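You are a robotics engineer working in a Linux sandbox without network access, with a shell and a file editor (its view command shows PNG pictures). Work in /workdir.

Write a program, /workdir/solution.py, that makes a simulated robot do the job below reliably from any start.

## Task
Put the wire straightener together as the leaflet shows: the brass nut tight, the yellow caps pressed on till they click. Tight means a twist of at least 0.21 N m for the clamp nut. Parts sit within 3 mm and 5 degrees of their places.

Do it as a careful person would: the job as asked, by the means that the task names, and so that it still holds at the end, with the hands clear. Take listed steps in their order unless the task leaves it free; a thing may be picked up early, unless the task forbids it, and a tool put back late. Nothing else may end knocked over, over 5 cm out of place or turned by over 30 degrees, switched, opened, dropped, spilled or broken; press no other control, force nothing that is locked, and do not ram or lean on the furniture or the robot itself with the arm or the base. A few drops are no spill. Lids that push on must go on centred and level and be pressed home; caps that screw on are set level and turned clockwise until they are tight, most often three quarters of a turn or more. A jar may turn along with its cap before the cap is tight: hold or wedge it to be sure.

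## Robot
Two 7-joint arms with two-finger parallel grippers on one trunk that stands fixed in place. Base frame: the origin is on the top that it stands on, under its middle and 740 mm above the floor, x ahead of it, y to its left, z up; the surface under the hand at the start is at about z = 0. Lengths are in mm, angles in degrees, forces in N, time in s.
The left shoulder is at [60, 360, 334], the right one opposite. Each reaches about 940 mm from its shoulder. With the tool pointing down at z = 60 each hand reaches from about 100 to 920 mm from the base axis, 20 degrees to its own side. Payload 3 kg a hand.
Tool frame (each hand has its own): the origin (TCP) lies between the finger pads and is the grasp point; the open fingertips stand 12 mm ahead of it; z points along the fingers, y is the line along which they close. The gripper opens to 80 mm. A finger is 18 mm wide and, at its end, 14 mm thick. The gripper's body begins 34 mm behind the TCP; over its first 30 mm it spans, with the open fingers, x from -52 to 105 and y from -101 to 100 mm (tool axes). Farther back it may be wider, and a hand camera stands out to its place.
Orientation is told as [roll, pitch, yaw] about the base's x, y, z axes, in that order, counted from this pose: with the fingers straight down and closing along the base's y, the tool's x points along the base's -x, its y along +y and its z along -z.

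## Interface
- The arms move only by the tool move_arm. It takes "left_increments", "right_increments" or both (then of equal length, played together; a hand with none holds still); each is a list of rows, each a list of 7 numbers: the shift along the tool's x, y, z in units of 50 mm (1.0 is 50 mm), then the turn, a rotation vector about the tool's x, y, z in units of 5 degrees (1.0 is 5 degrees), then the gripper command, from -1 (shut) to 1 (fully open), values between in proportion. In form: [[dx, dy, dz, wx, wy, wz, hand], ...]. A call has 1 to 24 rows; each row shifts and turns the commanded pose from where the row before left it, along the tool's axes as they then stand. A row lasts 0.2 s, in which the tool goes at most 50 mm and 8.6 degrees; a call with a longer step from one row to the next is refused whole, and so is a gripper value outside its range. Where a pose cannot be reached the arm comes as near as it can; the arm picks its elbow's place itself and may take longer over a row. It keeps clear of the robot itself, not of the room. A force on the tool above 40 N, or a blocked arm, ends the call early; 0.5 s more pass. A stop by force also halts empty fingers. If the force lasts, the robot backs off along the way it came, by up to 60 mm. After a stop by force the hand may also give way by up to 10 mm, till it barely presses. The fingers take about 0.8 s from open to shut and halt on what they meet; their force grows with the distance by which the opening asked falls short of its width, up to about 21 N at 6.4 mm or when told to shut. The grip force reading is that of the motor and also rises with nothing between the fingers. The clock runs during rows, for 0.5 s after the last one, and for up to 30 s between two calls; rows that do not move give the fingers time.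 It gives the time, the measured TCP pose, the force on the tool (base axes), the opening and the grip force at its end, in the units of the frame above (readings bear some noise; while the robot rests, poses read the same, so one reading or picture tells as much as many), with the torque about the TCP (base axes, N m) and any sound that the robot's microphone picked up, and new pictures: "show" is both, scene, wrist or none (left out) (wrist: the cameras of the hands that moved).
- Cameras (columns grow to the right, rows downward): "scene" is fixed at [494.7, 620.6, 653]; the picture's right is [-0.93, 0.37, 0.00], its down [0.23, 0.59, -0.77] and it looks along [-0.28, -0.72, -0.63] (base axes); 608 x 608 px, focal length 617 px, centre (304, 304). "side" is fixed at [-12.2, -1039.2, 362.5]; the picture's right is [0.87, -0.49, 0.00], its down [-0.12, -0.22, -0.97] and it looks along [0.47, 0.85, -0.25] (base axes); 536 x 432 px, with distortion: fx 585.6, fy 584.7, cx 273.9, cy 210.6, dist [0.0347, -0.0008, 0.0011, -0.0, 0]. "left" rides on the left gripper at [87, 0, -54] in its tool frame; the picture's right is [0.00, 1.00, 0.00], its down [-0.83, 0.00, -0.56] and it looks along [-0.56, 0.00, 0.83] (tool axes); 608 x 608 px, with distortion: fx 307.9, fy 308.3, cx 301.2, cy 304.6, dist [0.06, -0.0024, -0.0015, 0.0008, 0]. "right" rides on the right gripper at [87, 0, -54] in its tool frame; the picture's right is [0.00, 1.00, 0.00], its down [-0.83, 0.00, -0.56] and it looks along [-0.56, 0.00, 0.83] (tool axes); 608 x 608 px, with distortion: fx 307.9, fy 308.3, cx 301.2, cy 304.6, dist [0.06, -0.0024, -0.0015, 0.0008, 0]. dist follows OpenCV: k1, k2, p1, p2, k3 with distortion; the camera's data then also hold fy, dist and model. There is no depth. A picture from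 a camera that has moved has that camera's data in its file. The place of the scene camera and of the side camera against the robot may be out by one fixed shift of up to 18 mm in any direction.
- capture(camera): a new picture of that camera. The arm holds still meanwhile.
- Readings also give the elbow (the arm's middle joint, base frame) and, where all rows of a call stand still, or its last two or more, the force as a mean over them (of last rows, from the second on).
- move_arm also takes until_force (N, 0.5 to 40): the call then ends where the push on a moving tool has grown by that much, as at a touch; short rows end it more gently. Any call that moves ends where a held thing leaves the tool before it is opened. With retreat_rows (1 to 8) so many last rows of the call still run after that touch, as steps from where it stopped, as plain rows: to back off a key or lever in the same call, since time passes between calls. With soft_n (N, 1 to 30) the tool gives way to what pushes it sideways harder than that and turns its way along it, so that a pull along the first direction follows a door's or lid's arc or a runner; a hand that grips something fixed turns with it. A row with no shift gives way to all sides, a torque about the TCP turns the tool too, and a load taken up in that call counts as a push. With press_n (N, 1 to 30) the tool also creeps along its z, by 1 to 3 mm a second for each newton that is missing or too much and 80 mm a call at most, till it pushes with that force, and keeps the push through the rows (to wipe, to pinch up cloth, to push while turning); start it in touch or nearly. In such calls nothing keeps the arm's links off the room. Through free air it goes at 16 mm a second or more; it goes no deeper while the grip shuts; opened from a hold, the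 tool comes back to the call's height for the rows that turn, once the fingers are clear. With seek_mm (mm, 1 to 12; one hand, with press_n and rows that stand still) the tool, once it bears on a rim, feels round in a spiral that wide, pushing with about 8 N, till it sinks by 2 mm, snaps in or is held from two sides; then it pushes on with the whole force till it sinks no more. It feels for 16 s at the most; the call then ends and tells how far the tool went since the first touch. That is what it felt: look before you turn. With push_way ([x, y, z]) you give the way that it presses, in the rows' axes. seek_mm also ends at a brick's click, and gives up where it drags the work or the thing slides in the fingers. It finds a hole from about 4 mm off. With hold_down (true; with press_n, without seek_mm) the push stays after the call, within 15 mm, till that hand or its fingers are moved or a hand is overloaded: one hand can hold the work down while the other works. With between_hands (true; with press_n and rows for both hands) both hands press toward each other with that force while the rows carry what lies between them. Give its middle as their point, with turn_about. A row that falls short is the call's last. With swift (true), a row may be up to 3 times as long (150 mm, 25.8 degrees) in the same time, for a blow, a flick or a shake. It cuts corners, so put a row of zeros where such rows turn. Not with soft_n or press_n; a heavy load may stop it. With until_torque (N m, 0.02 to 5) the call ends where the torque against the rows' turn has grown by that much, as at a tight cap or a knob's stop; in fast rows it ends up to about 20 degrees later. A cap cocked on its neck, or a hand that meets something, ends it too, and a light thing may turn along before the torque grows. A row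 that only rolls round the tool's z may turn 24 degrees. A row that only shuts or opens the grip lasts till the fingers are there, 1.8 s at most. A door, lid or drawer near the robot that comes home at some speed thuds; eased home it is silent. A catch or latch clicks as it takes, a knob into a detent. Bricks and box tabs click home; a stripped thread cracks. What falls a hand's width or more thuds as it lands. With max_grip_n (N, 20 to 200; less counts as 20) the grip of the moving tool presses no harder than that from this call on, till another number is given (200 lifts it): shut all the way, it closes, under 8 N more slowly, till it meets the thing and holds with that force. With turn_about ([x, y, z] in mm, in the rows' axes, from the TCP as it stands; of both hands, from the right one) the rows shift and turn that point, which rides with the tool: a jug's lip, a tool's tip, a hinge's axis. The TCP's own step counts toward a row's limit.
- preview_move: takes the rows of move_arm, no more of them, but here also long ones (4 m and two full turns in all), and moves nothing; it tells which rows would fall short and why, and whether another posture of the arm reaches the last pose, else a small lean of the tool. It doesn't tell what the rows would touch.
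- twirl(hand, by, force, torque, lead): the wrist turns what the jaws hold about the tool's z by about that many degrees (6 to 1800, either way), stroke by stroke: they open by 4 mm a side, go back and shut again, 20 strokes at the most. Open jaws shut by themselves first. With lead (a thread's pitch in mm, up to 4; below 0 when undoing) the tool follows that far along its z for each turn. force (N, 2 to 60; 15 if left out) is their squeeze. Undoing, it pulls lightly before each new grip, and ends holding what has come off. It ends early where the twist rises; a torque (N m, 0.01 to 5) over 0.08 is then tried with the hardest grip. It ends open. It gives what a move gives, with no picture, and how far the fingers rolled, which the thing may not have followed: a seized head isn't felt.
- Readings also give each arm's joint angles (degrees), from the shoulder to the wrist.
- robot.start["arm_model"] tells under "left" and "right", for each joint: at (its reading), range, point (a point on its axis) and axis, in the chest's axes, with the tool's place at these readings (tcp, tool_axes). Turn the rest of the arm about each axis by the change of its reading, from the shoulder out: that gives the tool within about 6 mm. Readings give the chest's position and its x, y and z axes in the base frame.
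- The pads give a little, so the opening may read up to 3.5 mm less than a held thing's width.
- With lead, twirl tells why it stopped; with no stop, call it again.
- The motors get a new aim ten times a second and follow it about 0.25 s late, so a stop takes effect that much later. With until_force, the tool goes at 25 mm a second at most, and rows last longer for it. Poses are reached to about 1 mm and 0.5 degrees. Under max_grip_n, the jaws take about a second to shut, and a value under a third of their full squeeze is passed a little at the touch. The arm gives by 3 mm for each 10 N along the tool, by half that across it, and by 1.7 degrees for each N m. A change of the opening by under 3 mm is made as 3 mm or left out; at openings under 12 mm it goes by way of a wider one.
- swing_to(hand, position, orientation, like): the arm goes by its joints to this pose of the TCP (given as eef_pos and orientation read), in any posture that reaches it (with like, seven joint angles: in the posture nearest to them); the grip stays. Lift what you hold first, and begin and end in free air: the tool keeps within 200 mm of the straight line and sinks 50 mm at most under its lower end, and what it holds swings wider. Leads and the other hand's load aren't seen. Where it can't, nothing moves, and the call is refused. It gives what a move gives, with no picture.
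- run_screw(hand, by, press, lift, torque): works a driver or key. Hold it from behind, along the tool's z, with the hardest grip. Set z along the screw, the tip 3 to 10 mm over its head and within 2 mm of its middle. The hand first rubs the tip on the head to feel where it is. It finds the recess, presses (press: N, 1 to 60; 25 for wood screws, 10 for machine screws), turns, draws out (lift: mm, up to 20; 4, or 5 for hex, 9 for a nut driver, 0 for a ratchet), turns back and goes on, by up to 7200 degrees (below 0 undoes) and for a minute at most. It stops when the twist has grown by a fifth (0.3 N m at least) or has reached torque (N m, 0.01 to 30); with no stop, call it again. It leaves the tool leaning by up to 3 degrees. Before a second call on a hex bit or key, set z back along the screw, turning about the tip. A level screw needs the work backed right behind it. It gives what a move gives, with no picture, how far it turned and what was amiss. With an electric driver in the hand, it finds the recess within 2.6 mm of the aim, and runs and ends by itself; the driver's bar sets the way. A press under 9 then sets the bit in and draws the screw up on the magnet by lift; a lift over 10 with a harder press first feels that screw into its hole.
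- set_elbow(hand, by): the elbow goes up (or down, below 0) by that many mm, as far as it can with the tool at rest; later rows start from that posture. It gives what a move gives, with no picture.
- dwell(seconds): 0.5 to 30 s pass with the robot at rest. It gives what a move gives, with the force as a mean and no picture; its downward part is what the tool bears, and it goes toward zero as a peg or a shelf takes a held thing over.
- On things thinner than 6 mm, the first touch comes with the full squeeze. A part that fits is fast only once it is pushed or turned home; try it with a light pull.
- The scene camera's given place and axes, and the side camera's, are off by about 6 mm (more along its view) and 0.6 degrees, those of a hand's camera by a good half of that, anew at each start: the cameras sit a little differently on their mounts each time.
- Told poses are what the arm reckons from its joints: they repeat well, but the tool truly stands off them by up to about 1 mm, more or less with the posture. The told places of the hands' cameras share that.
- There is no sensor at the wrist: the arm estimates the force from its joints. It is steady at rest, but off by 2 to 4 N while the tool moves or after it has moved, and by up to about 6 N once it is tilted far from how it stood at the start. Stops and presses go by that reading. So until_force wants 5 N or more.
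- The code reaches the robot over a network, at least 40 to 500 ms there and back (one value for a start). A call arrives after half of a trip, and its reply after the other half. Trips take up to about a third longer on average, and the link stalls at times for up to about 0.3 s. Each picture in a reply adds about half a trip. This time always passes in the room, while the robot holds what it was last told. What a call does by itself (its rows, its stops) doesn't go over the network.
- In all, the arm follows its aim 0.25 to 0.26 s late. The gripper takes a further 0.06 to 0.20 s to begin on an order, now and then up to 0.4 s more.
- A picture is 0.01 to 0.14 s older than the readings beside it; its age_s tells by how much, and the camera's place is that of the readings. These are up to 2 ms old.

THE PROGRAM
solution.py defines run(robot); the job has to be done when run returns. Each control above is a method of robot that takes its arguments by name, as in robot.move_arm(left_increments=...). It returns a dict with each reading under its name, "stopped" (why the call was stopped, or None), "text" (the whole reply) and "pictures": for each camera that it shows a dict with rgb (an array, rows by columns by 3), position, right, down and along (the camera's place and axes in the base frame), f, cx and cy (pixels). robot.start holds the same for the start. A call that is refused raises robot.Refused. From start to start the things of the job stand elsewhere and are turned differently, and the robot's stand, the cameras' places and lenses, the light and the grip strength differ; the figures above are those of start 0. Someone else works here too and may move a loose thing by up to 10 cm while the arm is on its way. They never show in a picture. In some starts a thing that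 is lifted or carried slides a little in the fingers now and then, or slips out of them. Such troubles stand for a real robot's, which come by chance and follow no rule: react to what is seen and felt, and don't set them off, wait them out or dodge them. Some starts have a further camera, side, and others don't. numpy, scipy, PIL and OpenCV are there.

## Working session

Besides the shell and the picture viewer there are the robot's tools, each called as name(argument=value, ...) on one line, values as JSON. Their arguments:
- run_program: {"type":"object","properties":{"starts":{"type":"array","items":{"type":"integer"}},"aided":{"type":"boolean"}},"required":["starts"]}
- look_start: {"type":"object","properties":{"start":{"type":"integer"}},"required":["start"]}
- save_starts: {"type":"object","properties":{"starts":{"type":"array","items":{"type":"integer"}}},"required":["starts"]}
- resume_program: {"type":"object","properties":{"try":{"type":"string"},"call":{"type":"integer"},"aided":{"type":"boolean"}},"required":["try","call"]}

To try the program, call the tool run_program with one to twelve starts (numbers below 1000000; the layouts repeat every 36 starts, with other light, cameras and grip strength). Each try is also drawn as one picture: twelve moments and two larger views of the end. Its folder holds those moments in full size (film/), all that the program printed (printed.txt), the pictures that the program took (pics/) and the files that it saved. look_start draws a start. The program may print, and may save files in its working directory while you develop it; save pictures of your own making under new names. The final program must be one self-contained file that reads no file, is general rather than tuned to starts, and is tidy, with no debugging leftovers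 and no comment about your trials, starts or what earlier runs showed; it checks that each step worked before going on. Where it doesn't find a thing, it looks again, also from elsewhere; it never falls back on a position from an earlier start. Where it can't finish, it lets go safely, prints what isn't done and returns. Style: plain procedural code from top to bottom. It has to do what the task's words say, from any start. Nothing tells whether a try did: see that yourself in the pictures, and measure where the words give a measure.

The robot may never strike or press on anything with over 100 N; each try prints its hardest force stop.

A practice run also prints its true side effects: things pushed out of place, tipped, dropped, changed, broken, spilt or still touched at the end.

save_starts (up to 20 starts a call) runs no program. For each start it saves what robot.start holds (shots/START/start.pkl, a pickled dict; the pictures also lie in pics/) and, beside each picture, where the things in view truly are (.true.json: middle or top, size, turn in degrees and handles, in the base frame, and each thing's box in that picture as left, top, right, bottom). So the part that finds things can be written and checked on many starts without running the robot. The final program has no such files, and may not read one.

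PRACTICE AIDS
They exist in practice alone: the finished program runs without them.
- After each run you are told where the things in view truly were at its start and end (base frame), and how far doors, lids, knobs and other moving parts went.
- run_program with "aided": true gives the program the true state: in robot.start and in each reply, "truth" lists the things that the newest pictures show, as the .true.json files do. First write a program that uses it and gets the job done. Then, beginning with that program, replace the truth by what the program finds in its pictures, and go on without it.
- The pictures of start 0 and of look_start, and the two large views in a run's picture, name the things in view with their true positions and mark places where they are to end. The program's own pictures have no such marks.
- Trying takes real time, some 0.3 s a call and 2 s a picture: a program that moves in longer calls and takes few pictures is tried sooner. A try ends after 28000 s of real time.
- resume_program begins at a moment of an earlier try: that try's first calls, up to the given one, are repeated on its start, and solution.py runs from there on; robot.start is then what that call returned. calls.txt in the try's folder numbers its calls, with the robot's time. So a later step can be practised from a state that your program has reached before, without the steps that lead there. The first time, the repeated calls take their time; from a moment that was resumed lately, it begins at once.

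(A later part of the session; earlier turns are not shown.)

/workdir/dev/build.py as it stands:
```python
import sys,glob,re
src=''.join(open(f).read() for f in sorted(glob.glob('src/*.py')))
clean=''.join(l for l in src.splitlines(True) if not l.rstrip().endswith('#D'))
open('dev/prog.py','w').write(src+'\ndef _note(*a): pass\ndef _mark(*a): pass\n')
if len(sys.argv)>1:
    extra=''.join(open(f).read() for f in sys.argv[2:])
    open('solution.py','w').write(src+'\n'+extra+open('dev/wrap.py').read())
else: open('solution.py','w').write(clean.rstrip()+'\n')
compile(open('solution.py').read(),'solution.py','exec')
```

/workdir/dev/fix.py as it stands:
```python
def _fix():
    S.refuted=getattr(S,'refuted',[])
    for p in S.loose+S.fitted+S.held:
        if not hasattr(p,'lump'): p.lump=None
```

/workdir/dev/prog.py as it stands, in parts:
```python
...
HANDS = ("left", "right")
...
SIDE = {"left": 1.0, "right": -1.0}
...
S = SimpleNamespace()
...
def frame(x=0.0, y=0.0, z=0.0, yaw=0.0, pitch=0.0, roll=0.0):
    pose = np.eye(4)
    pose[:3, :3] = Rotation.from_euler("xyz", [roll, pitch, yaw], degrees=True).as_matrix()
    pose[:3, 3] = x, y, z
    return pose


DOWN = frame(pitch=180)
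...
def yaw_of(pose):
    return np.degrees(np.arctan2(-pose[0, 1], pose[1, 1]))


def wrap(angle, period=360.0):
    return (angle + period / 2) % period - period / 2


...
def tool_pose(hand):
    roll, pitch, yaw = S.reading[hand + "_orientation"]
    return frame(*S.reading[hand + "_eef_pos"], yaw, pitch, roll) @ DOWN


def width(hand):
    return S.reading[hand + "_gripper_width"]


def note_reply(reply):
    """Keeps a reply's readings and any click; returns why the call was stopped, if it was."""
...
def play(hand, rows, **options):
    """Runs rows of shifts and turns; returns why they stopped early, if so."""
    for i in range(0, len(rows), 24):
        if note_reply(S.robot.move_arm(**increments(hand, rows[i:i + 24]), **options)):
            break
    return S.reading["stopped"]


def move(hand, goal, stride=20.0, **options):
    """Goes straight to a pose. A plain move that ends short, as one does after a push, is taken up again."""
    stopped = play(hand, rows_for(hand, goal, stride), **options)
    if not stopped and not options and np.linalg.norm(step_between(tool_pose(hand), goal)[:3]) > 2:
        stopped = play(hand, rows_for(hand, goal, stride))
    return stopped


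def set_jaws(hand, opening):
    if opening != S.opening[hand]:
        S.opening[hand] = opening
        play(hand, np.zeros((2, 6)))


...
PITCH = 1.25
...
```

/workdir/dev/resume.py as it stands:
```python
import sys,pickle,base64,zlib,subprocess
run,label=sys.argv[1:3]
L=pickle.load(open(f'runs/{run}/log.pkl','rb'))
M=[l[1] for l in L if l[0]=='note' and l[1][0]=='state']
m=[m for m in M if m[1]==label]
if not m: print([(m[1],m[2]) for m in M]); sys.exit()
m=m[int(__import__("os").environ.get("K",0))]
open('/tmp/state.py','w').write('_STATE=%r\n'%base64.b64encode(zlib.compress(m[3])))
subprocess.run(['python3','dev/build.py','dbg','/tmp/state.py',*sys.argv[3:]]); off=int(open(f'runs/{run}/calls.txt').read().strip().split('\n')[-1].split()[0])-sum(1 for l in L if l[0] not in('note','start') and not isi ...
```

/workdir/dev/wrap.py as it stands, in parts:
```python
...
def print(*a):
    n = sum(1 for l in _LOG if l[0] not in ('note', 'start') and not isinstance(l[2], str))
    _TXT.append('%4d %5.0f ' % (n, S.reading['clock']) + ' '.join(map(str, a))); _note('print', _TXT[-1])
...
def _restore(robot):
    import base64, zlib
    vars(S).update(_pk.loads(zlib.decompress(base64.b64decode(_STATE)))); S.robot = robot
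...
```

```bash
cd /workdir; cut -c1-230 runs/037_start60/dbg.txt
```

```text
   1   284 [{'name': 'clamp nut', 'centre': [360.0, -50.0, 47.0], 'size': [31.0, 31.0, 36.0], 'yaw': 4.0, 'tilt': 0, 'foot_top_z': [29.0, 65.0]}]
   3   291 back tz -0.22 yaw 60.2 [359.1 -49.2  60.2] F [0.7, -1.4, 0.3] T [0.29, 0.03, -0.22] w 47.9 0.0 q [ 54.  16.  -7. 149.   6.  15. -19.]
   4   292 grip tz -0.09 yaw 60.0 [360.  -49.6  60. ] F [3.3, -2.5, 0.0] T [0.27, -0.03, -0.09] w 31.1 21.3 q [ 54.  16.  -7. 149.   6.  15. -19.]
   5   297 rolled False tz -0.25 yaw -59.5 [360.1 -50.2  59.5] F [2.2, -1.7, -1.3] T [0.01, -0.09, -0.25] w 31.1 21.1 q [ 80.  19. -29. 148.  29.  18.  84.]
   6   298 still tz -0.22 yaw -59.5 [360.1 -50.2  59.5] F [2.2, -1.7, -1.3] T [0.01, -0.09, -0.22] w 31.1 20.5 q [ 80.  19. -29. 148.  29.  18.  84.]
   7   299 open tz -0.17 yaw -59.5 [359.1 -49.8  59.5] F [0.1, -0.1, -1.8] T [0.11, -0.16, -0.17] w 40.2 0.1 q [ 80.  19. -29. 148.  29.  18.  84.]
   8   299 [{'name': 'clamp nut', 'centre': [360.0, -50.0, 46.0], 'size': [31.0, 31.0, 36.0], 'yaw': -116.0, 'tilt': 0, 'foot_top_z': [28.0, 64.0]}]
   9   304 back tz -0.22 yaw 59.6 [359.1 -49.1  60.1] F [0.9, -0.1, 0.0] T [0.17, -0.12, -0.22] w 40.2 0.0 q [ 54.  16.  -7. 149.   7.  15. -18.]
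  10   305 grip tz -0.17 yaw 59.6 [360.1 -49.8  60.3] F [3.2, -0.8, -0.6] T [0.24, -0.04, -0.17] w 31.1 21.1 q [ 54.  16.  -7. 149.   7.  15. -18.]
  11   309       ! stopped in row 16 (right hand): the torque grew by the amount asked; the commanded pose is now the measured on []
  11   309 rolled True tz -0.35 yaw -24.6 [359.  -49.4  59.9] F [1.8, -0.8, -0.5] T [-0.04, 0.14, -0.35] w 31.1 20.7 q [ 73.  17. -22. 149.  23.  17.  54.]
  12   310 still tz -0.23 yaw -24.5 [359.  -49.4  59.9] F [2.5, -1.3, -1.3] T [0.15, 0.07, -0.23] w 31.1 20.9 q [ 73.  17. -22. 149.  23.  17.  54.]
  13   311   more tz -0.05 yaw -27.1 [358.6 -49.2  59.9] F [0.2, -0.6, -1.1] T [0.11, -0.08, -0.05] w 31.1 21.0 q [ 74.  17. -23. 149.  24.  17.  56.]
  14   312   more tz 0.01 yaw -30.4 [358.5 -49.3  59.9] F [0.7, 0.5, -0.1] T [0.24, -0.21, 0.01] w 31.1 20.6 q [ 74.  17. -23. 149.  24.  17.  59.]
  15   314   more tz -0.17 yaw -33.4 [358.8 -49.4  59.9] F [0.0, 0.4, -1.1] T [0.05, 0.01, -0.17] w 31.1 20.8 q [ 75.  18. -24. 148.  25.  17.  62.]
  16   315   more tz -0.19 yaw -36.6 [358.9 -49.3  59.9] F [0.4, -0.4, 0.9] T [0.0, -0.04, -0.19] w 31.1 21.0 q [ 76.  18. -24. 148.  25.  17.  64.]
  17   317   still tz -0.37 yaw -36.8 [358.9 -49.3  59.9] F [0.3, 0.3, 0.5] T [-0.05, -0.06, -0.37] w 31.1 21.5 q [ 76.  18. -24. 148.  25.  17.  65.]
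  18   318 open tz -0.26 yaw -36.5 [358.9 -49.4  59.8] F [0.6, -0.4, 0.1] T [0.05, -0.06, -0.26] w 40.2 0.1 q [ 76.  18. -24. 148.  25.  17.  64.]
  19   318 [{'name': 'clamp nut', 'centre': [360.0, -50.0, 46.0], 'size': [31.0, 31.0, 36.0], 'yaw': 167.0, 'tilt': 0, 'foot_top_z': [28.0, 64.0]}]
  20   323 back tz -0.18 yaw 60.1 [359.5 -49.3  60. ] F [-0.7, -0.9, 0.6] T [0.16, -0.25, -0.18] w 40.2 0.0 q [ 52.  16.  -5. 149.   5.  15. -18.]
  21   324 grip tz -0.38 yaw 59.9 [360.  -49.7  59.8] F [2.0, -2.7, 0.2] T [-0.02, -0.22, -0.38] w 31.1 21.3 q [ 52.  16.  -5. 149.   5.  15. -18.]
  22   325       ! stopped in row 2 (right hand): the torque grew by the amount asked; the commanded pose is now the measured one []
  22   325 rolled True tz -0.3 yaw 58.1 [360.1 -49.5  59.8] F [0.4, -2.0, 0.2] T [0.21, -0.25, -0.3] w 31.1 20.9 q [ 52.  16.  -5. 149.   5.  15. -16.]
  23   326 still tz -0.3 yaw 58.0 [360.1 -49.5  59.8] F [-0.6, -2.2, 0.4] T [0.29, -0.18, -0.3] w 30.8 21.3 q [ 52.  16.  -5. 149.   5.  15. -16.]
  24   327   more tz 0.02 yaw 55.2 [360.1 -49.4  59.8] F [0.1, -0.8, -0.1] T [0.05, -0.15, 0.02] w 30.8 21.1 q [ 53.  16.  -6. 149.   6.  15. -14.]
  25   328   more tz -0.21 yaw 52.4 [360.2 -49.4  59.8] F [-0.1, -0.5, -0.3] T [-0.06, -0.16, -0.21] w 30.8 21.2 q [ 53.  16.  -6. 149.   6.  15. -11.]
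  26   329   more tz 0.08 yaw 49.5 [360.2 -49.4  59.8] F [0.1, -0.2, -1.3] T [0.05, 0.06, 0.08] w 30.8 20.6 q [ 54.  16.  -7. 149.   7.  15.  -8.]
  27   330   more tz 0.06 yaw 46.3 [360.3 -49.3  59.7] F [0.4, -0.2, -1.3] T [-0.05, -0.06, 0.06] w 31.1 22.0 q [ 55.  16.  -7. 149.   7.  15.  -6.]
  28   333   still tz -0.09 yaw 46.1 [360.4 -49.3  59.7] F [0.2, -0.1, -1.4] T [-0.09, -0.14, -0.09] w 31.1 20.5 q [ 55.  16.  -7. 149.   8.  15.  -6.]
  29   334 open tz -0.14 yaw 46.1 [360.3 -49.3  59.7] F [-0.1, -0.1, -1.5] T [0.05, 0.0, -0.14] w 40.2 0.0 q [ 55.  16.  -7. 149.   8.  15.  -6.]
  30   334 [{'name': 'clamp nut', 'centre': [360.0, -50.0, 46.0], 'size': [31.0, 31.0, 36.0], 'yaw': 166.0, 'tilt': 0, 'foot_top_z': [28.0, 64.0]}]
  31   335 back tz -0.14 yaw 60.0 [359.1 -49.3  59.8] F [1.3, 0.0, 0.3] T [0.15, 0.06, -0.14] w 40.2 0.0 q [ 52.  16.  -4. 150.   4.  15. -17.]
  32   337 grip tz -0.24 yaw 59.9 [359.7 -49.7  59.6] F [2.7, -1.1, 0.6] T [0.0, -0.18, -0.24] w 31.1 21.5 q [ 51.  16.  -4. 149.   4.  15. -17.]
  33   338       ! stopped in row 3 (right hand): the torque grew by the amount asked; the commanded pose is now the measured one []
  33   338 rolled True tz -0.25 yaw 47.7 [359.9 -49.5  59.7] F [1.4, -1.5, 0.0] T [-0.14, 0.07, -0.25] w 31.1 20.8 q [ 54.  16.  -6. 149.   7.  15.  -7.]
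  34   339 still tz -0.18 yaw 47.8 [359.9 -49.5  59.6] F [1.1, -1.5, -0.1] T [-0.09, 0.13, -0.18] w 30.8 20.8 q [ 54.  16.  -6. 149.   7.  15.  -7.]
  35   340   more tz -0.17 yaw 45.2 [360.1 -49.3  59.6] F [2.0, -0.8, -0.9] T [-0.25, -0.02, -0.17] w 31.1 21.2 q [ 54.  16.  -7. 149.   7.  15.  -4.]
  36   341   more tz 0.04 yaw 41.9 [360.2 -49.4  59.6] F [0.1, -0.8, -1.3] T [-0.11, 0.06, 0.04] w 31.1 20.5 q [ 55.  16.  -7. 149.   8.  15.  -2.]
  37   342   more tz -0.32 yaw 38.9 [360.2 -49.4  59.5] F [0.8, 0.3, -1.5] T [-0.01, -0.12, -0.32] w 31.1 21.3 q [ 56.  16.  -8. 149.   8.  15.   1.]
  38   344   more tz -0.09 yaw 35.7 [360.2 -49.5  59.5] F [0.2, -0.1, -1.3] T [0.07, 0.02, -0.09] w 31.1 21.7 q [ 56.  16.  -8. 149.   9.  15.   4.]
  39   346   still tz -0.19 yaw 35.4 [360.2 -49.4  59.4] F [0.2, 0.0, -1.1] T [0.14, 0.1, -0.19] w 31.1 21.2 q [ 56.  16.  -8. 149.   9.  15.   4.]
  40   347 open tz -0.16 yaw 35.9 [360.2 -49.5  59.4] F [0.3, -0.1, -1.2] T [0.02, -0.01, -0.16] w 40.2 0.1 q [ 56.  16.  -8. 149.   9.  15.   4.]
  41   347 [{'name': 'clamp nut', 'centre': [360.0, -50.0, 46.0], 'size': [31.0, 31.0, 36.0], 'yaw': 166.0, 'tilt': 0, 'foot_top_z': [28.0, 64.0]}]
  42   349 back tz -0.24 yaw 59.8 [359.5 -49.3  59.8] F [0.2, -0.7, -1.6] T [0.04, 0.1, -0.24] w 40.2 0.0 q [ 51.  16.  -4. 149.   4.  15. -16.]
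```

```bash
cd /workdir; cat > dev/x4.py <<'E'
def run(robot):
    _restore(robot); _fix(); S.reading=robot.start
    hand='right'; S.opening[hand]=48.0
    def nut():
        r=robot.capture(camera=hand)
        return [t['yaw'] for t in r.get('truth',[]) if 'nut' in str(t.get('name'))]
    def roll(by,stride,**o):
        n=int(np.ceil(abs(by)/stride))
        return play(hand,[[0,0,0,0,0,by/n/5]]*n,**o)
    home=np.array([360.,-49.7,59.5])
    def stroke(T,stride,by,grip=0,y0=60):
        move(hand,frame(*home,y0)@DOWN)
        set_jaws(hand,grip)
        a=yaw_of(tool_pose(hand))
        st=roll(by,stride,until_torque=T)
        b=yaw_of(tool_pose(hand)); z=tool_pose(hand)[:3,3].round(1)
        set_jaws(hand,40)
        print('T',T,'stride',stride,'grip',grip,'stop',bool(st),'rolled',round(wrap(a-b)),'nut',nut(),z)
    for T in (0.1,0.1,0.1,0.15,0.15,0.15): stroke(T,6,72,40)
    stroke(0.2,6,120)
    for T in (0.15,0.15,0.15): stroke(T,2,48)
    for T in (0.2,0.25,0.3,0.35,0.4,0.5,0.6):
        for stride in (3,6,15): stroke(T,stride,60)
    for T in (0.25,0.3,0.35,0.4):
        for y0 in (120,0,-30): stroke(T,6,60,0,y0)
E
python3 dev/resume.py 035_start60 step1 dev/fix.py dev/x4.py
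```

```text
call 96
```

resume_program(try="035_start60", call=128, aided=true)

```text
start 60: the program ran to its end; ended at 612 s after 208 calls; force stops 0; side effects: none; picture: runs/038_start60/film.png
truly, at the start (base frame, mm): roller slide middle [475.0, -381.0, 19.0], turned -118.0 degrees; grooved roller middle [199.0, -33.0, 8.0], turned -11.0 degrees; grooved roller middle [554.0, 234.0, 8.0], turned -104.0 degrees; grooved roller middle [421.0, 155.0, 8.0], turned -157.0 degrees; grooved roller middle [401.0, 298.0, 8.0], turned 144.0 degrees; grooved roller middle [287.0, 207.0, 8.0], turned 131.0 degrees; wire guide middle [243.0, 345.0, 17.0], turned -148.0 degrees; wire guide middle [444.0, -122.0, 17.0], turned 43.0 degrees; clamp nut middle [263.0, -444.0, 18.0], turned 39.0 degrees; stud cap middle [355.0, -402.0, 8.0], turned 94.0 degrees; stud cap middle [391.0, -320.0, 8.0], turned 93.0 degrees; stud cap middle [215.0, -237.0, 8.0], turned 66.0 degrees; stud cap middle [474.0, -60.0, 8.0], turned 137.0 degrees; stud cap middle [368.0, -252.0, 8.0], turned 129.0 degrees; leaflet middle [630.0, -38.0, 133.0], turned -88.0 degrees; leaflet middle [921.0, -50.0, 133.0], turned 90.0 degrees
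truly, at the end (base frame, mm): roller slide middle [344.0, -50.0, 35.0], turned -90.0 degrees; grooved roller middle [199.0, -33.0, 8.0], turned -11.0 degrees; grooved roller middle [554.0, 234.0, 8.0], turned -104.0 degrees; grooved roller middle [421.0, 155.0, 8.0], turned -157.0 degrees; grooved roller middle [401.0, 298.0, 8.0], turned 144.0 degrees; grooved roller middle [287.0, 207.0, 8.0], turned 131.0 degrees; wire guide middle [243.0, 345.0, 17.0], turned -148.0 degrees; wire guide middle [444.0, -122.0, 17.0], turned 43.0 degrees; clamp nut middle [360.0, -50.0, 46.0], turned 162.0 degrees; stud cap middle [355.0, -402.0, 8.0], turned 94.0 degrees; stud cap middle [391.0, -320.0, 8.0], turned 93.0 degrees; stud cap middle [215.0, -237.0, 8.0], turned 66.0 degrees; stud cap middle [474.0, -60.0, 8.0], turned 137.0 degrees; stud cap middle [368.0, -252.0, 8.0], turned 129.0 degrees; leaflet middle [630.0, -38.0, 133.0], turned -88.0 degrees
 208   612 T 0.4 stride 6 grip 0 stop False rolled 60 nut [162.0] [360.  -49.2  59.1] real 328 s, cpu 2 s
```

```bash
cd /workdir; grep -v '  ! ' runs/038_start60/dbg.txt | cut -c1-230
```

```text
   5   294 T 0.1 stride 6 grip 40 stop True rolled 27 nut [4.0] [359.  -49.4  59.6]
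   8   298 T 0.1 stride 6 grip 40 stop False rolled 72 nut [4.0] [360.4 -49.8  59.5]
  11   304 T 0.1 stride 6 grip 40 stop False rolled 72 nut [4.0] [359.9 -50.   59.4]
  14   312 T 0.15 stride 6 grip 40 stop False rolled 72 nut [4.0] [360.1 -50.   59.5]
  17   317 T 0.15 stride 6 grip 40 stop True rolled 15 nut [4.0] [359.9 -49.9  59.1]
  20   319 T 0.15 stride 6 grip 40 stop True rolled 4 nut [4.0] [359.8 -49.5  59.1]
  25   330 T 0.2 stride 6 grip 0 stop False rolled 120 nut [-116.0] [360.  -50.2  58.5]
  30   341 T 0.15 stride 2 grip 0 stop True rolled 30 nut [-146.0] [360.4 -49.6  59.1]
  35   351 T 0.15 stride 2 grip 0 stop True rolled 47 nut [166.0] [360.2 -50.   59.7]
  40   356 T 0.15 stride 2 grip 0 stop True rolled 1 nut [166.0] [360.  -49.7  59.5]
  45   362 T 0.2 stride 3 grip 0 stop True rolled 11 nut [166.0] [360.1 -49.7  59.4]
  50   368 T 0.2 stride 6 grip 0 stop False rolled 60 nut [166.0] [360.1 -49.7  59.3]
  55   375 T 0.2 stride 15 grip 0 stop False rolled 60 nut [164.0] [359.9 -49.7  59.5]
  60   382 T 0.25 stride 3 grip 0 stop True rolled 13 nut [164.0] [360.1 -49.1  59.6]
  65   388 T 0.25 stride 6 grip 0 stop True rolled 16 nut [164.0] [359.9 -49.4  59.3]
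  70   393 T 0.25 stride 15 grip 0 stop True rolled 18 nut [165.0] [360.2 -49.6  59.7]
  75   398 T 0.3 stride 3 grip 0 stop True rolled 14 nut [165.0] [360.2 -49.5  59.4]
  80   404 T 0.3 stride 6 grip 0 stop True rolled 13 nut [164.0] [360.  -49.7  59.4]
  85   409 T 0.3 stride 15 grip 0 stop False rolled 60 nut [164.0] [360.2 -49.9  59.1]
  90   415 T 0.35 stride 3 grip 0 stop True rolled 2 nut [164.0] [359.8 -49.6  60.5]
  95   423 T 0.35 stride 6 grip 0 stop False rolled 60 nut [164.0] [360.3 -49.9  59.6]
 100   430 T 0.35 stride 15 grip 0 stop False rolled 60 nut [163.0] [360.3 -49.9  59.4]
 105   441 T 0.4 stride 3 grip 0 stop False rolled 60 nut [163.0] [359.8 -49.8  59.2]
 110   449 T 0.4 stride 6 grip 0 stop False rolled 60 nut [163.0] [360.4 -49.9  58.8]
 115   456 T 0.4 stride 15 grip 0 stop False rolled 60 nut [162.0] [360.1 -50.   60.1]
 120   468 T 0.5 stride 3 grip 0 stop False rolled 60 nut [162.0] [360.3 -49.8  59.6]
 125   478 T 0.5 stride 6 grip 0 stop False rolled 60 nut [162.0] [360.1 -49.8  59.3]
 130   485 T 0.5 stride 15 grip 0 stop False rolled 60 nut [162.0] [360.4 -49.8  59.4]
 135   496 T 0.6 stride 3 grip 0 stop False rolled 60 nut [162.0] [360.4 -49.8  59.1]
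 140   505 T 0.6 stride 6 grip 0 stop False rolled 60 nut [162.0] [360.3 -50.   59.3]
 145   512 T 0.6 stride 15 grip 0 stop False rolled 60 nut [162.0] [360.4 -50.   59.4]
 150   520 T 0.25 stride 6 grip 0 stop True rolled 3 nut [162.0] [359.8 -49.9  59.2]
 155   530 T 0.25 stride 6 grip 0 stop False rolled 60 nut [162.0] [359.9 -50.1  59. ]
 160   536 T 0.25 stride 6 grip 0 stop True rolled 1 nut [162.0] [360.  -50.1  59.4]
 166   548 T 0.3 stride 6 grip 0 stop False rolled 59 nut [162.0] [359.9 -49.7  59.1]
 171   554 T 0.3 stride 6 grip 0 stop True rolled 3 nut [162.0] [360.2 -50.   59.3]
 176   559 T 0.3 stride 6 grip 0 stop True rolled 2 nut [162.0] [359.9 -50.   59. ]
 182   569 T 0.35 stride 6 grip 0 stop True rolled 5 nut [162.0] [359.5 -49.2  58.7]
 187   579 T 0.35 stride 6 grip 0 stop False rolled 60 nut [162.0] [359.4 -49.2  58.6]
 192   585 T 0.35 stride 6 grip 0 stop True rolled 19 nut [162.0] [359.6 -49.8  59.6]
 198   598 T 0.4 stride 6 grip 0 stop False rolled 59 nut [162.0] [359.7 -49.9  59.2]
 203   606 T 0.4 stride 6 grip 0 stop False rolled 60 nut [162.0] [359.6 -49.7  59.6]
 208   612 T 0.4 stride 6 grip 0 stop False rolled 60 nut [162.0] [360.  -49.2  59.1]
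```

```bash
cd /workdir; cat > dev/x4.py <<'E'
def run(robot):
    _restore(robot); _fix(); S.reading=robot.start
    hand='right'; S.opening[hand]=48.0
    def nut():
        r=robot.capture(camera=hand)
        return [t['yaw'] for t in r.get('truth',[]) if 'nut' in str(t.get('name'))]
    def roll(by,stride,**o):
        n=int(np.ceil(abs(by)/stride))
        return play(hand,[[0,0,0,0,0,by/n/5]]*n,**o)
    home=np.array([360.,-49.7,59.5])
    def F(): return S.reading[hand+'_wrist_force'],S.reading[hand+'_torque'],tool_pose(hand)[:3,3].round(1)
    def stroke(stride,by,y0=60,**o):
        move(hand,frame(*home,y0)@DOWN)
        set_jaws(hand,0)
        st=roll(by,stride,**o); f=F()
        set_jaws(hand,40)
        print('stride',stride,'stop',bool(st),'nut',nut(),f)
    stroke(6,120); stroke(6,70)
    for k in range(3): stroke(1,12)
    for axis in (0,2):
      for v in (0.5,1.6):
        for T in (10,16,24,32):
            move(hand,frame(*home,60)@DOWN@frame(x=-3*(axis==0)))
            set_jaws(hand,0); f0=F()
            row=np.zeros(6); row[axis]=v/50*(1 if axis==0 else -1)
            st=play(hand,[row]*int(9/v),until_force=T); f1=F()
            play(hand,np.zeros((5,6))); f2=F()
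            set_jaws(hand,40)
            print('axis',axis,'v',v*5,'T',T,bool(st),f0[0],f0[2],f1[0],f1[2],f2[0],nut())
    for stride in (3,3,6,6,12,12,24,24,24,24): stroke(stride,96)
    for k in range(3):
        move(hand,frame(*home,60)@DOWN)
        note_reply(robot.twirl(hand=hand,by=300,force=60,torque=0.5)); S.opening[hand]=width(hand)
        print('twirl',S.reading['fingers rolled'],S.reading['strokes'],nut(),F())
E
python3 dev/resume.py 035_start60 step1 dev/fix.py dev/x4.py
```

```text
call 96
```

resume_program(try="035_start60", call=128, aided=true)

```text
start 60: the program ran to its end; ended at 646 s after 195 calls; force stops 0; side effects: none; picture: runs/039_start60/film.png
truly, at the start (base frame, mm): roller slide middle [475.0, -381.0, 19.0], turned -118.0 degrees; grooved roller middle [199.0, -33.0, 8.0], turned -11.0 degrees; grooved roller middle [554.0, 234.0, 8.0], turned -104.0 degrees; grooved roller middle [421.0, 155.0, 8.0], turned -157.0 degrees; grooved roller middle [401.0, 298.0, 8.0], turned 144.0 degrees; grooved roller middle [287.0, 207.0, 8.0], turned 131.0 degrees; wire guide middle [243.0, 345.0, 17.0], turned -148.0 degrees; wire guide middle [444.0, -122.0, 17.0], turned 43.0 degrees; clamp nut middle [263.0, -444.0, 18.0], turned 39.0 degrees; stud cap middle [355.0, -402.0, 8.0], turned 94.0 degrees; stud cap middle [391.0, -320.0, 8.0], turned 93.0 degrees; stud cap middle [215.0, -237.0, 8.0], turned 66.0 degrees; stud cap middle [474.0, -60.0, 8.0], turned 137.0 degrees; stud cap middle [368.0, -252.0, 8.0], turned 129.0 degrees; leaflet middle [630.0, -38.0, 133.0], turned -88.0 degrees; leaflet middle [921.0, -50.0, 133.0], turned 90.0 degrees
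truly, at the end (base frame, mm): roller slide middle [344.0, -50.0, 35.0], turned -90.0 degrees; grooved roller middle [199.0, -33.0, 8.0], turned -11.0 degrees; grooved roller middle [554.0, 234.0, 8.0], turned -104.0 degrees; grooved roller middle [421.0, 155.0, 8.0], turned -157.0 degrees; grooved roller middle [401.0, 298.0, 8.0], turned 144.0 degrees; grooved roller middle [287.0, 207.0, 8.0], turned 131.0 degrees; wire guide middle [243.0, 345.0, 17.0], turned -148.0 degrees; wire guide middle [444.0, -122.0, 17.0], turned 43.0 degrees; clamp nut middle [360.0, -50.0, 46.0], turned 157.0 degrees; stud cap middle [355.0, -402.0, 8.0], turned 94.0 degrees; stud cap middle [391.0, -320.0, 8.0], turned 93.0 degrees; stud cap middle [215.0, -237.0, 8.0], turned 66.0 degrees; stud cap middle [474.0, -60.0, 8.0], turned 137.0 degrees; stud cap middle [368.0, -252.0, 8.0], turned 129.0 degrees; leaflet middle [630.0, -38.0, 133.0], turned -88.0 degrees
 195   646 twirl 300.0 3 [157.0] ([1.0, -0.8, 0.4], [0.05, 0.04, -0.24], array([360. , -49.8,  62.9])) real 350 s, cpu 1 s
```

```bash
cd /workdir; grep -v '  ! ' runs/039_start60/dbg.txt | cut -c1-230
```

```text
   6   298 stride 6 stop False nut [-116.0] ([3.2, -0.2, -0.6], [-0.03, -0.06, -0.23], array([360. , -49.9,  59.5]))
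  11   308 stride 6 stop False nut [174.0] ([3.3, 0.1, 0.0], [-0.01, -0.18, -0.23], array([359.9, -49.8,  57.4]))
  16   317 stride 1 stop False nut [166.0] ([5.6, 0.8, 0.7], [-0.06, -0.09, 0.12], array([360.1, -49.6,  60.5]))
  21   324 stride 1 stop False nut [166.0] ([4.0, -3.1, -0.4], [0.38, 0.02, 0.08], array([360.1, -49.6,  59.4]))
  26   331 stride 1 stop False nut [166.0] ([5.9, 0.5, -1.1], [0.16, 0.21, 0.05], array([360.3, -49.4,  59.6]))
  32   338 axis 0 v 2.5 T 10 True [2.0, -2.5, -1.4] [360.9 -47.6  59.5] [-0.2, -1.4, -1.0] [360.9 -47.7  59.6] [2.6, -2.3, -0.8] [166.0]
  38   347 axis 0 v 2.5 T 16 False [-2.0, 0.4, -0.5] [361.6 -46.6  59.4] [2.9, 11.0, -1.0] [359.3 -51.   60.6] [2.9, 11.0, -1.0] [166.0]
  45   358 axis 0 v 2.5 T 24 False [-1.3, -1.1, -0.5] [361.4 -47.2  59.6] [3.8, 10.6, -0.8] [359.1 -50.9  60. ] [3.6, 10.6, -0.8] [166.0]
  52   368 axis 0 v 2.5 T 32 False [0.3, -2.0, -1.2] [361.6 -47.   58.9] [5.2, 11.1, -1.8] [359.2 -50.8  60.1] [5.2, 10.9, -1.9] [166.0]
  59   375 axis 0 v 8.0 T 10 True [-1.7, 0.3, 0.3] [361.3 -47.5  59.2] [-0.1, 0.1, -0.3] [361.2 -47.6  59.3] [0.2, -0.7, -0.2] [166.0]
  65   382 axis 0 v 8.0 T 16 False [0.6, -0.4, 0.6] [361.6 -46.6  59.3] [4.9, 12.0, 0.3] [359.7 -50.   60. ] [4.8, 11.5, 0.2] [166.0]
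  72   389 axis 0 v 8.0 T 24 False [-3.1, 0.6, 1.7] [361.7 -46.7  60.1] [2.0, 11.0, -0.3] [359.4 -50.4  60.3] [1.9, 10.9, -0.3] [166.0]
  79   397 axis 0 v 8.0 T 32 False [0.7, -0.4, 0.0] [361.4 -47.2  60.1] [6.7, 9.6, 0.6] [359.5 -50.7  61.2] [6.6, 9.2, 0.7] [166.0]
  86   405 axis 2 v 2.5 T 10 True [0.4, -1.1, -0.2] [360.2 -49.4  59.5] [0.1, -1.3, -0.2] [360.2 -49.4  59.6] [0.6, -0.8, -0.2] [166.0]
  92   415 axis 2 v 2.5 T 16 False [0.8, -2.9, 0.3] [359.5 -50.7  59.7] [2.3, -0.8, -14.0] [359.4 -50.5  64.8] [1.9, -0.7, -13.9] [166.0]
  99   426 axis 2 v 2.5 T 24 False [1.8, -0.1, 1.3] [360.1 -49.3  59.8] [2.5, 0.3, -13.9] [359.8 -49.9  64.6] [2.5, 0.1, -13.9] [166.0]
 106   436 axis 2 v 2.5 T 32 False [1.9, -0.3, 1.4] [360.4 -49.   59.3] [1.5, -0.5, -12.2] [360.1 -49.6  64.7] [1.5, -0.7, -12.2] [166.0]
 113   443 axis 2 v 8.0 T 10 True [1.0, -0.3, 1.9] [360.2 -49.3  59.6] [1.0, -1.4, 1.6] [360.2 -49.4  59.9] [1.3, -1.2, 1.9] [166.0]
 119   451 axis 2 v 8.0 T 16 False [-0.9, 0.8, -0.2] [360.1 -49.6  59.7] [1.2, 1.4, -12.9] [359.6 -50.2  64. ] [0.7, 0.1, -12.9] [166.0]
 126   458 axis 2 v 8.0 T 24 False [1.4, -0.4, 0.5] [360.  -49.7  59.5] [1.1, -0.4, -12.5] [359.5 -50.4  64. ] [0.4, -1.5, -13.6] [166.0]
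 133   467 axis 2 v 8.0 T 32 False [0.4, 0.7, -0.1] [360.1 -49.2  59.7] [1.8, -0.5, -13.5] [359.6 -50.2  63.1] [0.8, -2.7, -13.3] [166.0]
 140   478 stride 3 stop False nut [166.0] ([0.2, -1.1, -0.8], [0.33, -0.04, -0.17], array([359.9, -49.8,  59.6]))
 146   492 stride 3 stop False nut [166.0] ([1.2, -0.7, -1.3], [0.12, -0.22, -0.15], array([360. , -50.2,  59.6]))
 151   502 stride 6 stop False nut [165.0] ([1.6, -0.7, 0.1], [-0.16, 0.29, -0.28], array([359.8, -49.6,  59.8]))
 156   512 stride 6 stop False nut [165.0] ([3.2, -0.9, 0.1], [0.28, -0.15, -0.17], array([359.9, -49.9,  59.7]))
 161   521 stride 12 stop False nut [164.0] ([0.8, -1.2, -0.3], [-0.09, -0.06, -0.25], array([359.9, -50. ,  59.8]))
 166   530 stride 12 stop False nut [164.0] ([1.2, -0.9, 0.2], [0.08, -0.11, -0.16], array([359.8, -49.9,  59.5]))
 171   538 stride 24 stop False nut [161.0] ([1.2, -5.4, -0.1], [0.22, -0.39, -0.08], array([360.3, -50.3,  60. ]))
 176   547 stride 24 stop False nut [159.0] ([-1.0, -4.2, 0.0], [0.45, 0.0, -0.27], array([360. , -49.9,  59.5]))
 181   555 stride 24 stop False nut [159.0] ([1.6, -5.3, 0.6], [-0.15, 0.07, -0.09], array([360.5, -50.4,  58.7]))
 186   562 stride 24 stop False nut [159.0] ([-1.6, -4.0, 0.1], [0.16, -0.29, -0.22], array([360.1, -50.2,  60.2]))
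 189   591 twirl 300.0 3 [159.0] ([-0.1, 0.2, -0.2], [0.04, -0.07, -0.23], array([358.7, -46.5,  62.6]))
 192   618 twirl 300.0 3 [158.0] ([-0.1, -0.3, -1.3], [-0.03, 0.03, -0.08], array([359.1, -48.7,  63.1]))
 195   646 twirl 300.0 3 [157.0] ([1.0, -0.8, 0.4], [0.05, 0.04, -0.24], array([360. , -49.8,  62.9]))
```

```bash
cd /workdir; grep -n twirl runs/035_start71/calls.txt runs/035_start64/calls.txt; cat > dev/x4.py <<'E'
def run(robot):
    _restore(robot); _fix(); S.reading=robot.start
    hand=min(HANDS,key=lambda h:tool_pose(h)[2,3]); S.opening[hand]=48.0
    def nut(key='yaw'):
        r=robot.capture(camera=hand)
        return [t[key] for t in r.get('truth',[]) if 'nut' in str(t.get('name'))]
    def roll(by,stride,**o):
        n=int(np.ceil(abs(by)/stride))
        return play(hand,[[0,0,0,0,0,by/n/5]]*n,**o)
    home=np.r_[tool_pose(hand)[:2,3],59.5]
    y0=wrap(yaw_of(tool_pose(hand))+150)
    def F(): return S.reading[hand+'_wrist_force'],S.reading[hand+'_torque'],tool_pose(hand)[:3,3].round(1)
    def back():
        y=yaw_of(tool_pose(hand)); roll(-((y0-y+30)%360-30),15); move(hand,frame(*home,y0)@DOWN)
    def stroke(stride,by,**o):
        back(); set_jaws(hand,0)
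        st=roll(by,stride,**o); f=F()
        set_jaws(hand,40)
        print('stride',stride,'stop',bool(st),'nut',nut(),f)
    back(); set_jaws(hand,0); print(nut(),S.reading[hand+'_grip_force'])
    same=0; last=None
    for k in range(70):
        roll(2.5,1.25); t=S.reading[hand+'_torque'][2]; n=nut()
        print('step',round(yaw_of(tool_pose(hand)),1),n,t)
        same=same+1 if n==last else 0; last=n
        if same>=8: break
    set_jaws(hand,40)
    for k in range(3):
        back(); set_jaws(hand,0); f0=F()
        st=play(hand,[[0,0,-1/50,0,0,0]]*12); f1=F()
        set_jaws(hand,40)
        print('pull',f0[0],f0[2],f1[0],f1[2],F()[0],nut())
    for stride in (3,6,12,12,24,24,24,24): stroke(stride,96)
    for k in range(3): stroke(25,100,swift=True)
E
python3 dev/resume.py 035_start71 step1 dev/fix.py dev/x4.py
```

```text
runs/035_start71/calls.txt:111:111 226.1 s twirl
runs/035_start71/calls.txt:114:114 292.2 s twirl
runs/035_start71/calls.txt:117:117 320.5 s twirl
runs/035_start64/calls.txt:170:170 294.4 s twirl
runs/035_start64/calls.txt:173:173 359.8 s twirl
runs/035_start64/calls.txt:176:176 387.1 s twirl
call 93
```

resume_program(try="035_start71", call=116, aided=true)

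```text
start 71: the program ran to its end; ended at 531 s after 230 calls; force stops 5, the hardest at 40 N; side effects: none; picture: runs/040_start71/film.png
truly, at the start (base frame, mm): roller slide middle [328.0, -285.0, 19.0], turned -153.0 degrees; grooved roller middle [302.0, 391.0, 8.0], turned 13.0 degrees; grooved roller middle [126.0, 116.0, 8.0], turned 155.0 degrees; grooved roller middle [478.0, 453.0, 8.0], turned 91.0 degrees; grooved roller middle [168.0, 37.0, 8.0], turned 32.0 degrees; grooved roller middle [396.0, 343.0, 8.0], turned 118.0 degrees; wire guide middle [430.0, 196.0, 17.0], turned -121.0 degrees; wire guide middle [463.0, -9.0, 17.0], turned -9.0 degrees; clamp nut middle [466.0, -180.0, 18.0], turned 96.0 degrees; stud cap middle [297.0, -150.0, 8.0], turned 141.0 degrees; stud cap middle [209.0, -136.0, 8.0], turned -114.0 degrees; stud cap middle [108.0, -226.0, 8.0], turned 138.0 degrees; stud cap middle [78.0, -144.0, 8.0], turned 127.0 degrees; stud cap middle [389.0, -189.0, 8.0], turned 79.0 degrees; leaflet middle [617.0, 46.0, 133.0], turned -90.0 degrees; leaflet middle [921.0, 50.0, 133.0], turned 90.0 degrees
truly, at the end (base frame, mm): roller slide middle [344.0, 50.0, 35.0], turned -90.0 degrees; grooved roller middle [302.0, 391.0, 8.0], turned 13.0 degrees; grooved roller middle [126.0, 116.0, 8.0], turned 155.0 degrees; grooved roller middle [478.0, 453.0, 8.0], turned 91.0 degrees; grooved roller middle [168.0, 37.0, 8.0], turned 32.0 degrees; grooved roller middle [396.0, 343.0, 8.0], turned 118.0 degrees; wire guide middle [430.0, 196.0, 17.0], turned -121.0 degrees; wire guide middle [463.0, -9.0, 17.0], turned -9.0 degrees; clamp nut middle [360.0, 50.0, 46.0], turned 34.0 degrees; stud cap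 middle [297.0, -150.0, 8.0], turned 141.0 degrees; stud cap middle [209.0, -136.0, 8.0], turned -114.0 degrees; stud cap middle [108.0, -226.0, 8.0], turned 138.0 degrees; stud cap middle [78.0, -144.0, 8.0], turned 127.0 degrees; stud cap middle [389.0, -189.0, 8.0], turned 79.0 degrees; leaflet middle [617.0, 46.0, 133.0], turned -90.0 degrees
 230   531 stride 25 stop False nut [34.0] ([1.9, -0.9, 2.1], [0.21, 0.03, 0.27], array([360.8,  48.9,  59.6])) real 293 s, cpu 3 s
```

```bash
cd /workdir; cut -c1-200 runs/040_start71/dbg.txt
```

```text
   4   300 [-149.0] 35.8
   6   301 step -129.4 [-151.0] 0.1
   8   303 step -131.9 [-154.0] 0.04
  10   304 step -134.5 [-156.0] 0.12
  12   306 step -136.9 [-159.0] 0.06
  14   307 step -139.3 [-161.0] 0.12
  16   309 step -141.8 [-164.0] 0.08
  18   310 step -144.3 [-166.0] 0.05
  20   312 step -147.0 [-169.0] -0.03
  22   314 step -149.5 [-171.0] 0.1
  24   315 step -151.8 [-174.0] 0.12
  26   317 step -154.4 [-176.0] 0.03
  28   318 step -156.8 [-179.0] 0.09
  30   320 step -159.4 [179.0] -0.03
  32   321 step -161.7 [176.0] 0.04
  34   323 step -164.5 [174.0] 0.08
  36   324 step -166.8 [171.0] 0.18
  38   326 step -169.4 [169.0] 0.1
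  40   327 step -171.8 [166.0] 0.12
  42   329 step -174.6 [163.0] 0.02
  44   330 step -176.7 [161.0] -0.01
  46   332 step -179.4 [159.0] 0.04
  48   334 step 178.2 [156.0] 0.12
  50   335 step 175.5 [153.0] 0.08
  52   337 step 173.2 [151.0] 0.08
  54   338 step 170.5 [148.0] 0.1
  56   340 step 168.3 [146.0] 0.12
  58   341 step 165.5 [143.0] 0.09
  60   343 step 163.3 [141.0] 0.08
  62   344 step 160.9 [139.0] 0.11
  64   346 step 158.2 [136.0] 0.03
  66   348 step 155.5 [133.0] 0.01
  68   349 step 153.3 [131.0] 0.04
  70   351 step 150.3 [128.0] 0.05
  72   352 step 148.1 [126.0] 0.04
  74   354 step 145.5 [123.0] 0.04
  76   355 step 143.2 [121.0] 0.09
  78   357 step 140.7 [119.0] 0.1
  80   358 step 138.3 [116.0] 0.2
  82   360 step 135.4 [113.0] 0.15
  84   362 step 133.1 [111.0] 0.06
  86   363 step 130.5 [108.0] 0.05
  88   365 step 128.2 [106.0] 0.15
  90   366 step 125.5 [103.0] 0.17
  92   368 step 123.0 [101.0] 0.11
  94   369 step 120.8 [99.0] 0.15
  96   371 step 118.0 [96.0] 0.15
  98   372 step 115.7 [93.0] 0.25
 100   374 step 113.0 [91.0] 0.21
 102   375 step 110.6 [88.0] 0.15
 104   377 step 108.0 [86.0] 0.19
 106   378 step 105.7 [84.0] 0.15
 108   380 step 103.0 [81.0] 0.15
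 110   382 step 100.5 [78.0] 0.12
 112   383 step 98.1 [76.0] 0.1
 114   385 step 95.7 [74.0] 0.18
 116   386 step 93.3 [71.0] 0.17
 118   388 step 90.4 [68.0] 0.18
 120   389 step 88.1 [66.0] 0.13
 122   391 step 85.7 [63.0] 0.1
 124   392 step 83.0 [61.0] 0.09
 126   394 step 80.5 [58.0] 0.16
 128   396 step 78.0 [56.0] 0.1
 130   397 step 75.6 [53.0] 0.17
 132   399 step 73.1 [51.0] 0.2
 134   400 step 70.6 [48.0] 0.24
 136   402 step 68.3 [46.0] 0.3
 138   403 step 65.9 [44.0] 0.37
 140   405 step 63.8 [42.0] 0.44
 142   406 step 61.6 [41.0] 0.43
 144   408 step 59.0 [40.0] 0.75
 151   420 pull [1.9, -2.6, 1.2] [360.1  50.   60.2] [8.9, -8.0, -21.4] [359.9  49.9  65.7] [-0.1, -0.8, -0.4] [40.0]
 157   429 pull [1.4, 0.0, 4.5] [360.1  49.8  59.6] [5.5, -7.8, -22.0] [360.1  50.   65. ] [-0.3, -1.8, -0.4] [40.0]
 163   438 pull [-2.1, 2.1, 4.7] [359.9  49.4  59.9] [2.0, -4.2, -20.5] [360.1  49.9  66. ] [-1.2, 0.0, 0.7] [40.0]
 170   451 stride 3 stop False nut [40.0] ([-0.2, 0.9, 2.4], [-0.18, 0.38, 0.4], array([360.4,  49.4,  59.4]))
 176   462 stride 6 stop False nut [40.0] ([2.7, -1.1, 1.9], [-0.11, 0.07, 0.56], array([360.6,  49.1,  59.8]))
 182   470 stride 12 stop False nut [40.0] ([0.0, -0.4, 3.0], [-0.08, 0.31, 0.41], array([360.4,  49.9,  59.8]))
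 188   479 stride 12 stop False nut [38.0] ([-0.1, -2.8, 1.4], [0.28, 0.13, 0.29], array([360.2,  50. ,  60. ]))
 192   486       ! stopped in row 4 (left hand): the force on the tool passed its limit at 40 N (the readings are from after the  []
 194   487 stride 24 stop True nut [37.0] ([1.0, -1.8, 1.0], [-0.14, 0.11, 0.29], array([359.6,  50.2,  59.8]))
 198   493       ! stopped in row 4 (left hand): the force on the tool passed its limit at 40 N (the readings are from after the  []
 200   495 stride 24 stop True nut [36.0] ([-0.9, -0.7, 2.1], [0.21, 0.05, 0.41], array([360. ,  49.7,  60.8]))
 204   500       ! stopped in row 4 (left hand): the force on the tool passed its limit at 40 N (the readings are from after the  []
 206   502 stride 24 stop True nut [36.0] ([-0.5, -0.7, 1.9], [0.1, -0.01, 0.35], array([360. ,  49.7,  59.5]))
 212   509 stride 24 stop False nut [34.0] ([1.1, -0.1, 0.8], [0.08, 0.03, 0.24], array([359.8,  50. ,  59.1]))
 216   516       ! stopped in row 2 (left hand): the force on the tool passed its limit at 40 N (the readings are from after the  []
 218   517 stride 25 stop True nut [34.0] ([0.5, -1.1, 1.1], [-0.23, -0.17, 0.14], array([360.2,  49.5,  59.6]))
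 222   522       ! stopped in row 4 (left hand): the force on the tool passed its limit at 40 N (the readings are from after the  []
 224   524 stride 25 stop True nut [34.0] ([-0.3, -2.0, 2.4], [-0.09, 0.15, 0.15], array([361.6,  49.6,  60.4]))
 230   531 stride 25 stop False nut [34.0] ([1.9, -0.9, 2.1], [0.21, 0.03, 0.27], array([360.8,  48.9,  59.6]))
```

```bash
cd /workdir; for d in runs/03[345]_start*; do echo -n "$(grep -m1 ' grip ' $d/dbg.txt | awk '{print $NF}') "; done; echo; cat > dev/x4.py <<'E'
def run(robot):
    _restore(robot); _fix(); S.reading=robot.start
    hand=min(HANDS,key=lambda h:tool_pose(h)[2,3]); S.opening[hand]=48.0
    def nut(key='yaw'):
        r=robot.capture(camera=hand)
        return [t[key] for t in r.get('truth',[]) if 'nut' in str(t.get('name'))]
    home=np.r_[360,-49.7,59.5]
    def F(): return S.reading[hand+'_wrist_force'],S.reading[hand+'_torque'],tool_pose(hand)[:3,3].round(1),round(yaw_of(tool_pose(hand)))
    for k in range(10):
        move(hand,frame(*home,yaw_of(tool_pose(hand)))@DOWN,3)
        st=note_reply(robot.twirl(hand=hand,by=130,force=60,torque=0.35,lead=PITCH)); S.opening[hand]=width(hand)
        print('twirl',S.reading['fingers rolled'],S.reading['strokes'],st,nut(),F())
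E
python3 dev/resume.py 035_start60 step1 dev/fix.py dev/x4.py
```

```text
45.0 19.9 24.1 28.0 39.9 31.0 23.8 43.9 29.0 36.4 21.8 42.6 27.1 30.2 32.2 35.5 28.3 23.1 41.4 34.6 20.1 21.3 25.0 39.2 32.2 20.9 44.8 37.7 33.4 39.0 26.3 44.5 40.7 24.9 36.4 45.8 
call 96
```

resume_program(try="035_start60", call=128, aided=true)

```text
start 60: the program ran to its end; ended at 495 s after 30 calls; force stops 0; side effects: none; picture: runs/041_start60/film.png
truly, at the start (base frame, mm): roller slide middle [475.0, -381.0, 19.0], turned -118.0 degrees; grooved roller middle [199.0, -33.0, 8.0], turned -11.0 degrees; grooved roller middle [554.0, 234.0, 8.0], turned -104.0 degrees; grooved roller middle [421.0, 155.0, 8.0], turned -157.0 degrees; grooved roller middle [401.0, 298.0, 8.0], turned 144.0 degrees; grooved roller middle [287.0, 207.0, 8.0], turned 131.0 degrees; wire guide middle [243.0, 345.0, 17.0], turned -148.0 degrees; wire guide middle [444.0, -122.0, 17.0], turned 43.0 degrees; clamp nut middle [263.0, -444.0, 18.0], turned 39.0 degrees; stud cap middle [355.0, -402.0, 8.0], turned 94.0 degrees; stud cap middle [391.0, -320.0, 8.0], turned 93.0 degrees; stud cap middle [215.0, -237.0, 8.0], turned 66.0 degrees; stud cap middle [474.0, -60.0, 8.0], turned 137.0 degrees; stud cap middle [368.0, -252.0, 8.0], turned 129.0 degrees; leaflet middle [630.0, -38.0, 133.0], turned -88.0 degrees; leaflet middle [921.0, -50.0, 133.0], turned 90.0 degrees
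truly, at the end (base frame, mm): roller slide middle [344.0, -50.0, 35.0], turned -90.0 degrees; grooved roller middle [199.0, -33.0, 8.0], turned -11.0 degrees; grooved roller middle [554.0, 234.0, 8.0], turned -104.0 degrees; grooved roller middle [421.0, 155.0, 8.0], turned -157.0 degrees; grooved roller middle [401.0, 298.0, 8.0], turned 144.0 degrees; grooved roller middle [287.0, 207.0, 8.0], turned 131.0 degrees; wire guide middle [243.0, 345.0, 17.0], turned -148.0 degrees; wire guide middle [444.0, -122.0, 17.0], turned 43.0 degrees; clamp nut middle [360.0, -50.0, 46.0], turned 161.0 degrees; stud cap middle [355.0, -402.0, 8.0], turned 94.0 degrees; stud cap middle [391.0, -320.0, 8.0], turned 93.0 degrees; stud cap middle [215.0, -237.0, 8.0], turned 66.0 degrees; stud cap middle [474.0, -60.0, 8.0], turned 137.0 degrees; stud cap middle [368.0, -252.0, 8.0], turned 129.0 degrees; leaflet middle [630.0, -38.0, 133.0], turned -88.0 degrees
  30   495 twirl 130.0 2 None [161.0] ([0.8, -0.8, 0.2], [0.12, 0.16, -0.39], array([360. , -51. ,  59.8]), -76) real 216 s, cpu 0 s
```

```bash
cd /workdir; grep -v '  ! ' runs/041_start60/dbg.txt | cut -c1-230
```

```text
   3   310 twirl 130.0 3 None [-126.0] ([-0.2, -1.4, -0.3], [0.01, -0.33, -0.37], array([359.7, -49.8,  59.4]), -46)
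   6   328 twirl 130.0 2 None [166.0] ([1.0, -1.7, 1.1], [0.16, 0.03, -0.25], array([359.6, -49. ,  58.8]), -56)
   9   348 twirl 130.0 2 None [165.0] ([1.3, -0.7, 0.0], [-0.04, -0.04, -0.21], array([359.9, -49.6,  60.5]), -66)
  12   365 twirl 130.0 2 None [163.0] ([0.2, -0.1, 0.6], [0.09, -0.27, -0.42], array([358.3, -49.3,  60.7]), -76)
  15   392 twirl 130.0 2 None [162.0] ([0.9, -0.4, 0.8], [-0.03, 0.02, -0.19], array([360. , -50.3,  59.8]), -86)
  18   411 twirl 130.0 2 None [162.0] ([0.7, -0.9, -0.9], [0.15, -0.06, 0.0], array([359.9, -50.7,  61.1]), -96)
  21   437 twirl 130.0 3 None [162.0] ([0.6, -1.5, 0.1], [0.09, 0.26, -0.26], array([359.8, -50.1,  59.4]), -45)
  24   458 twirl 130.0 2 None [162.0] ([1.1, -0.9, -0.2], [0.07, -0.06, -0.28], array([359.9, -50.4,  59.5]), -55)
  27   477 twirl 130.0 2 None [161.0] ([-0.5, -2.4, -0.1], [0.29, -0.12, -0.35], array([359.1, -48.4,  60.2]), -65)
  30   495 twirl 130.0 2 None [161.0] ([0.8, -0.8, 0.2], [0.12, 0.16, -0.39], array([360. , -51. ,  59.8]), -76)
```

```bash
cd /workdir; cat > dev/x4.py <<'E'
def run(robot):
    _restore(robot); _fix(); S.reading=robot.start
    hand=min(HANDS,key=lambda h:tool_pose(h)[2,3]); S.opening[hand]=48.0
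    def nut(key='yaw'):
        r=robot.capture(camera=hand)
        return [t[key] for t in r.get('truth',[]) if 'nut' in str(t.get('name'))]
    def roll(by,stride,**o):
        n=int(np.ceil(abs(by)/stride))
        return play(hand,[[0,0,0,0,0,by/n/5]]*n,**o)
    home=np.r_[360,50*SIDE[hand],59.5]
    y0=wrap(yaw_of(tool_pose(hand))+150)
    def F(): return S.reading[hand+'_wrist_force'],S.reading[hand+'_torque'],tool_pose(hand)[:3,3].round(1)
    def back():
        y=yaw_of(tool_pose(hand)); roll(-((y0-y+30)%360-30),15); move(hand,frame(*home,y0)@DOWN)
    def stroke(rows,grip=0,**o):
        back(); set_jaws(hand,grip)
        st=play(hand,[[0,0,0,0,0,a/5] for a in rows],**o); f=F()
        set_jaws(hand,40)
        print('rows',rows,'stop',bool(st),'nut',nut(),f)
    for k in range(2): stroke([6]*20)
    stroke([3]*5)
    for rows in ([12,0,0]*4,[18,0,0]*4,[24],[24],[24,0,0]*4,[24,0,0]*4,[24,24],[24,24],[24,24,0,0]*2,[24,24,24],[24,24,24],[24]*4,[24]*4):
        stroke(rows)
E
python3 dev/resume.py 035_start60 step1 dev/fix.py dev/x4.py
```

```text
call 96
```

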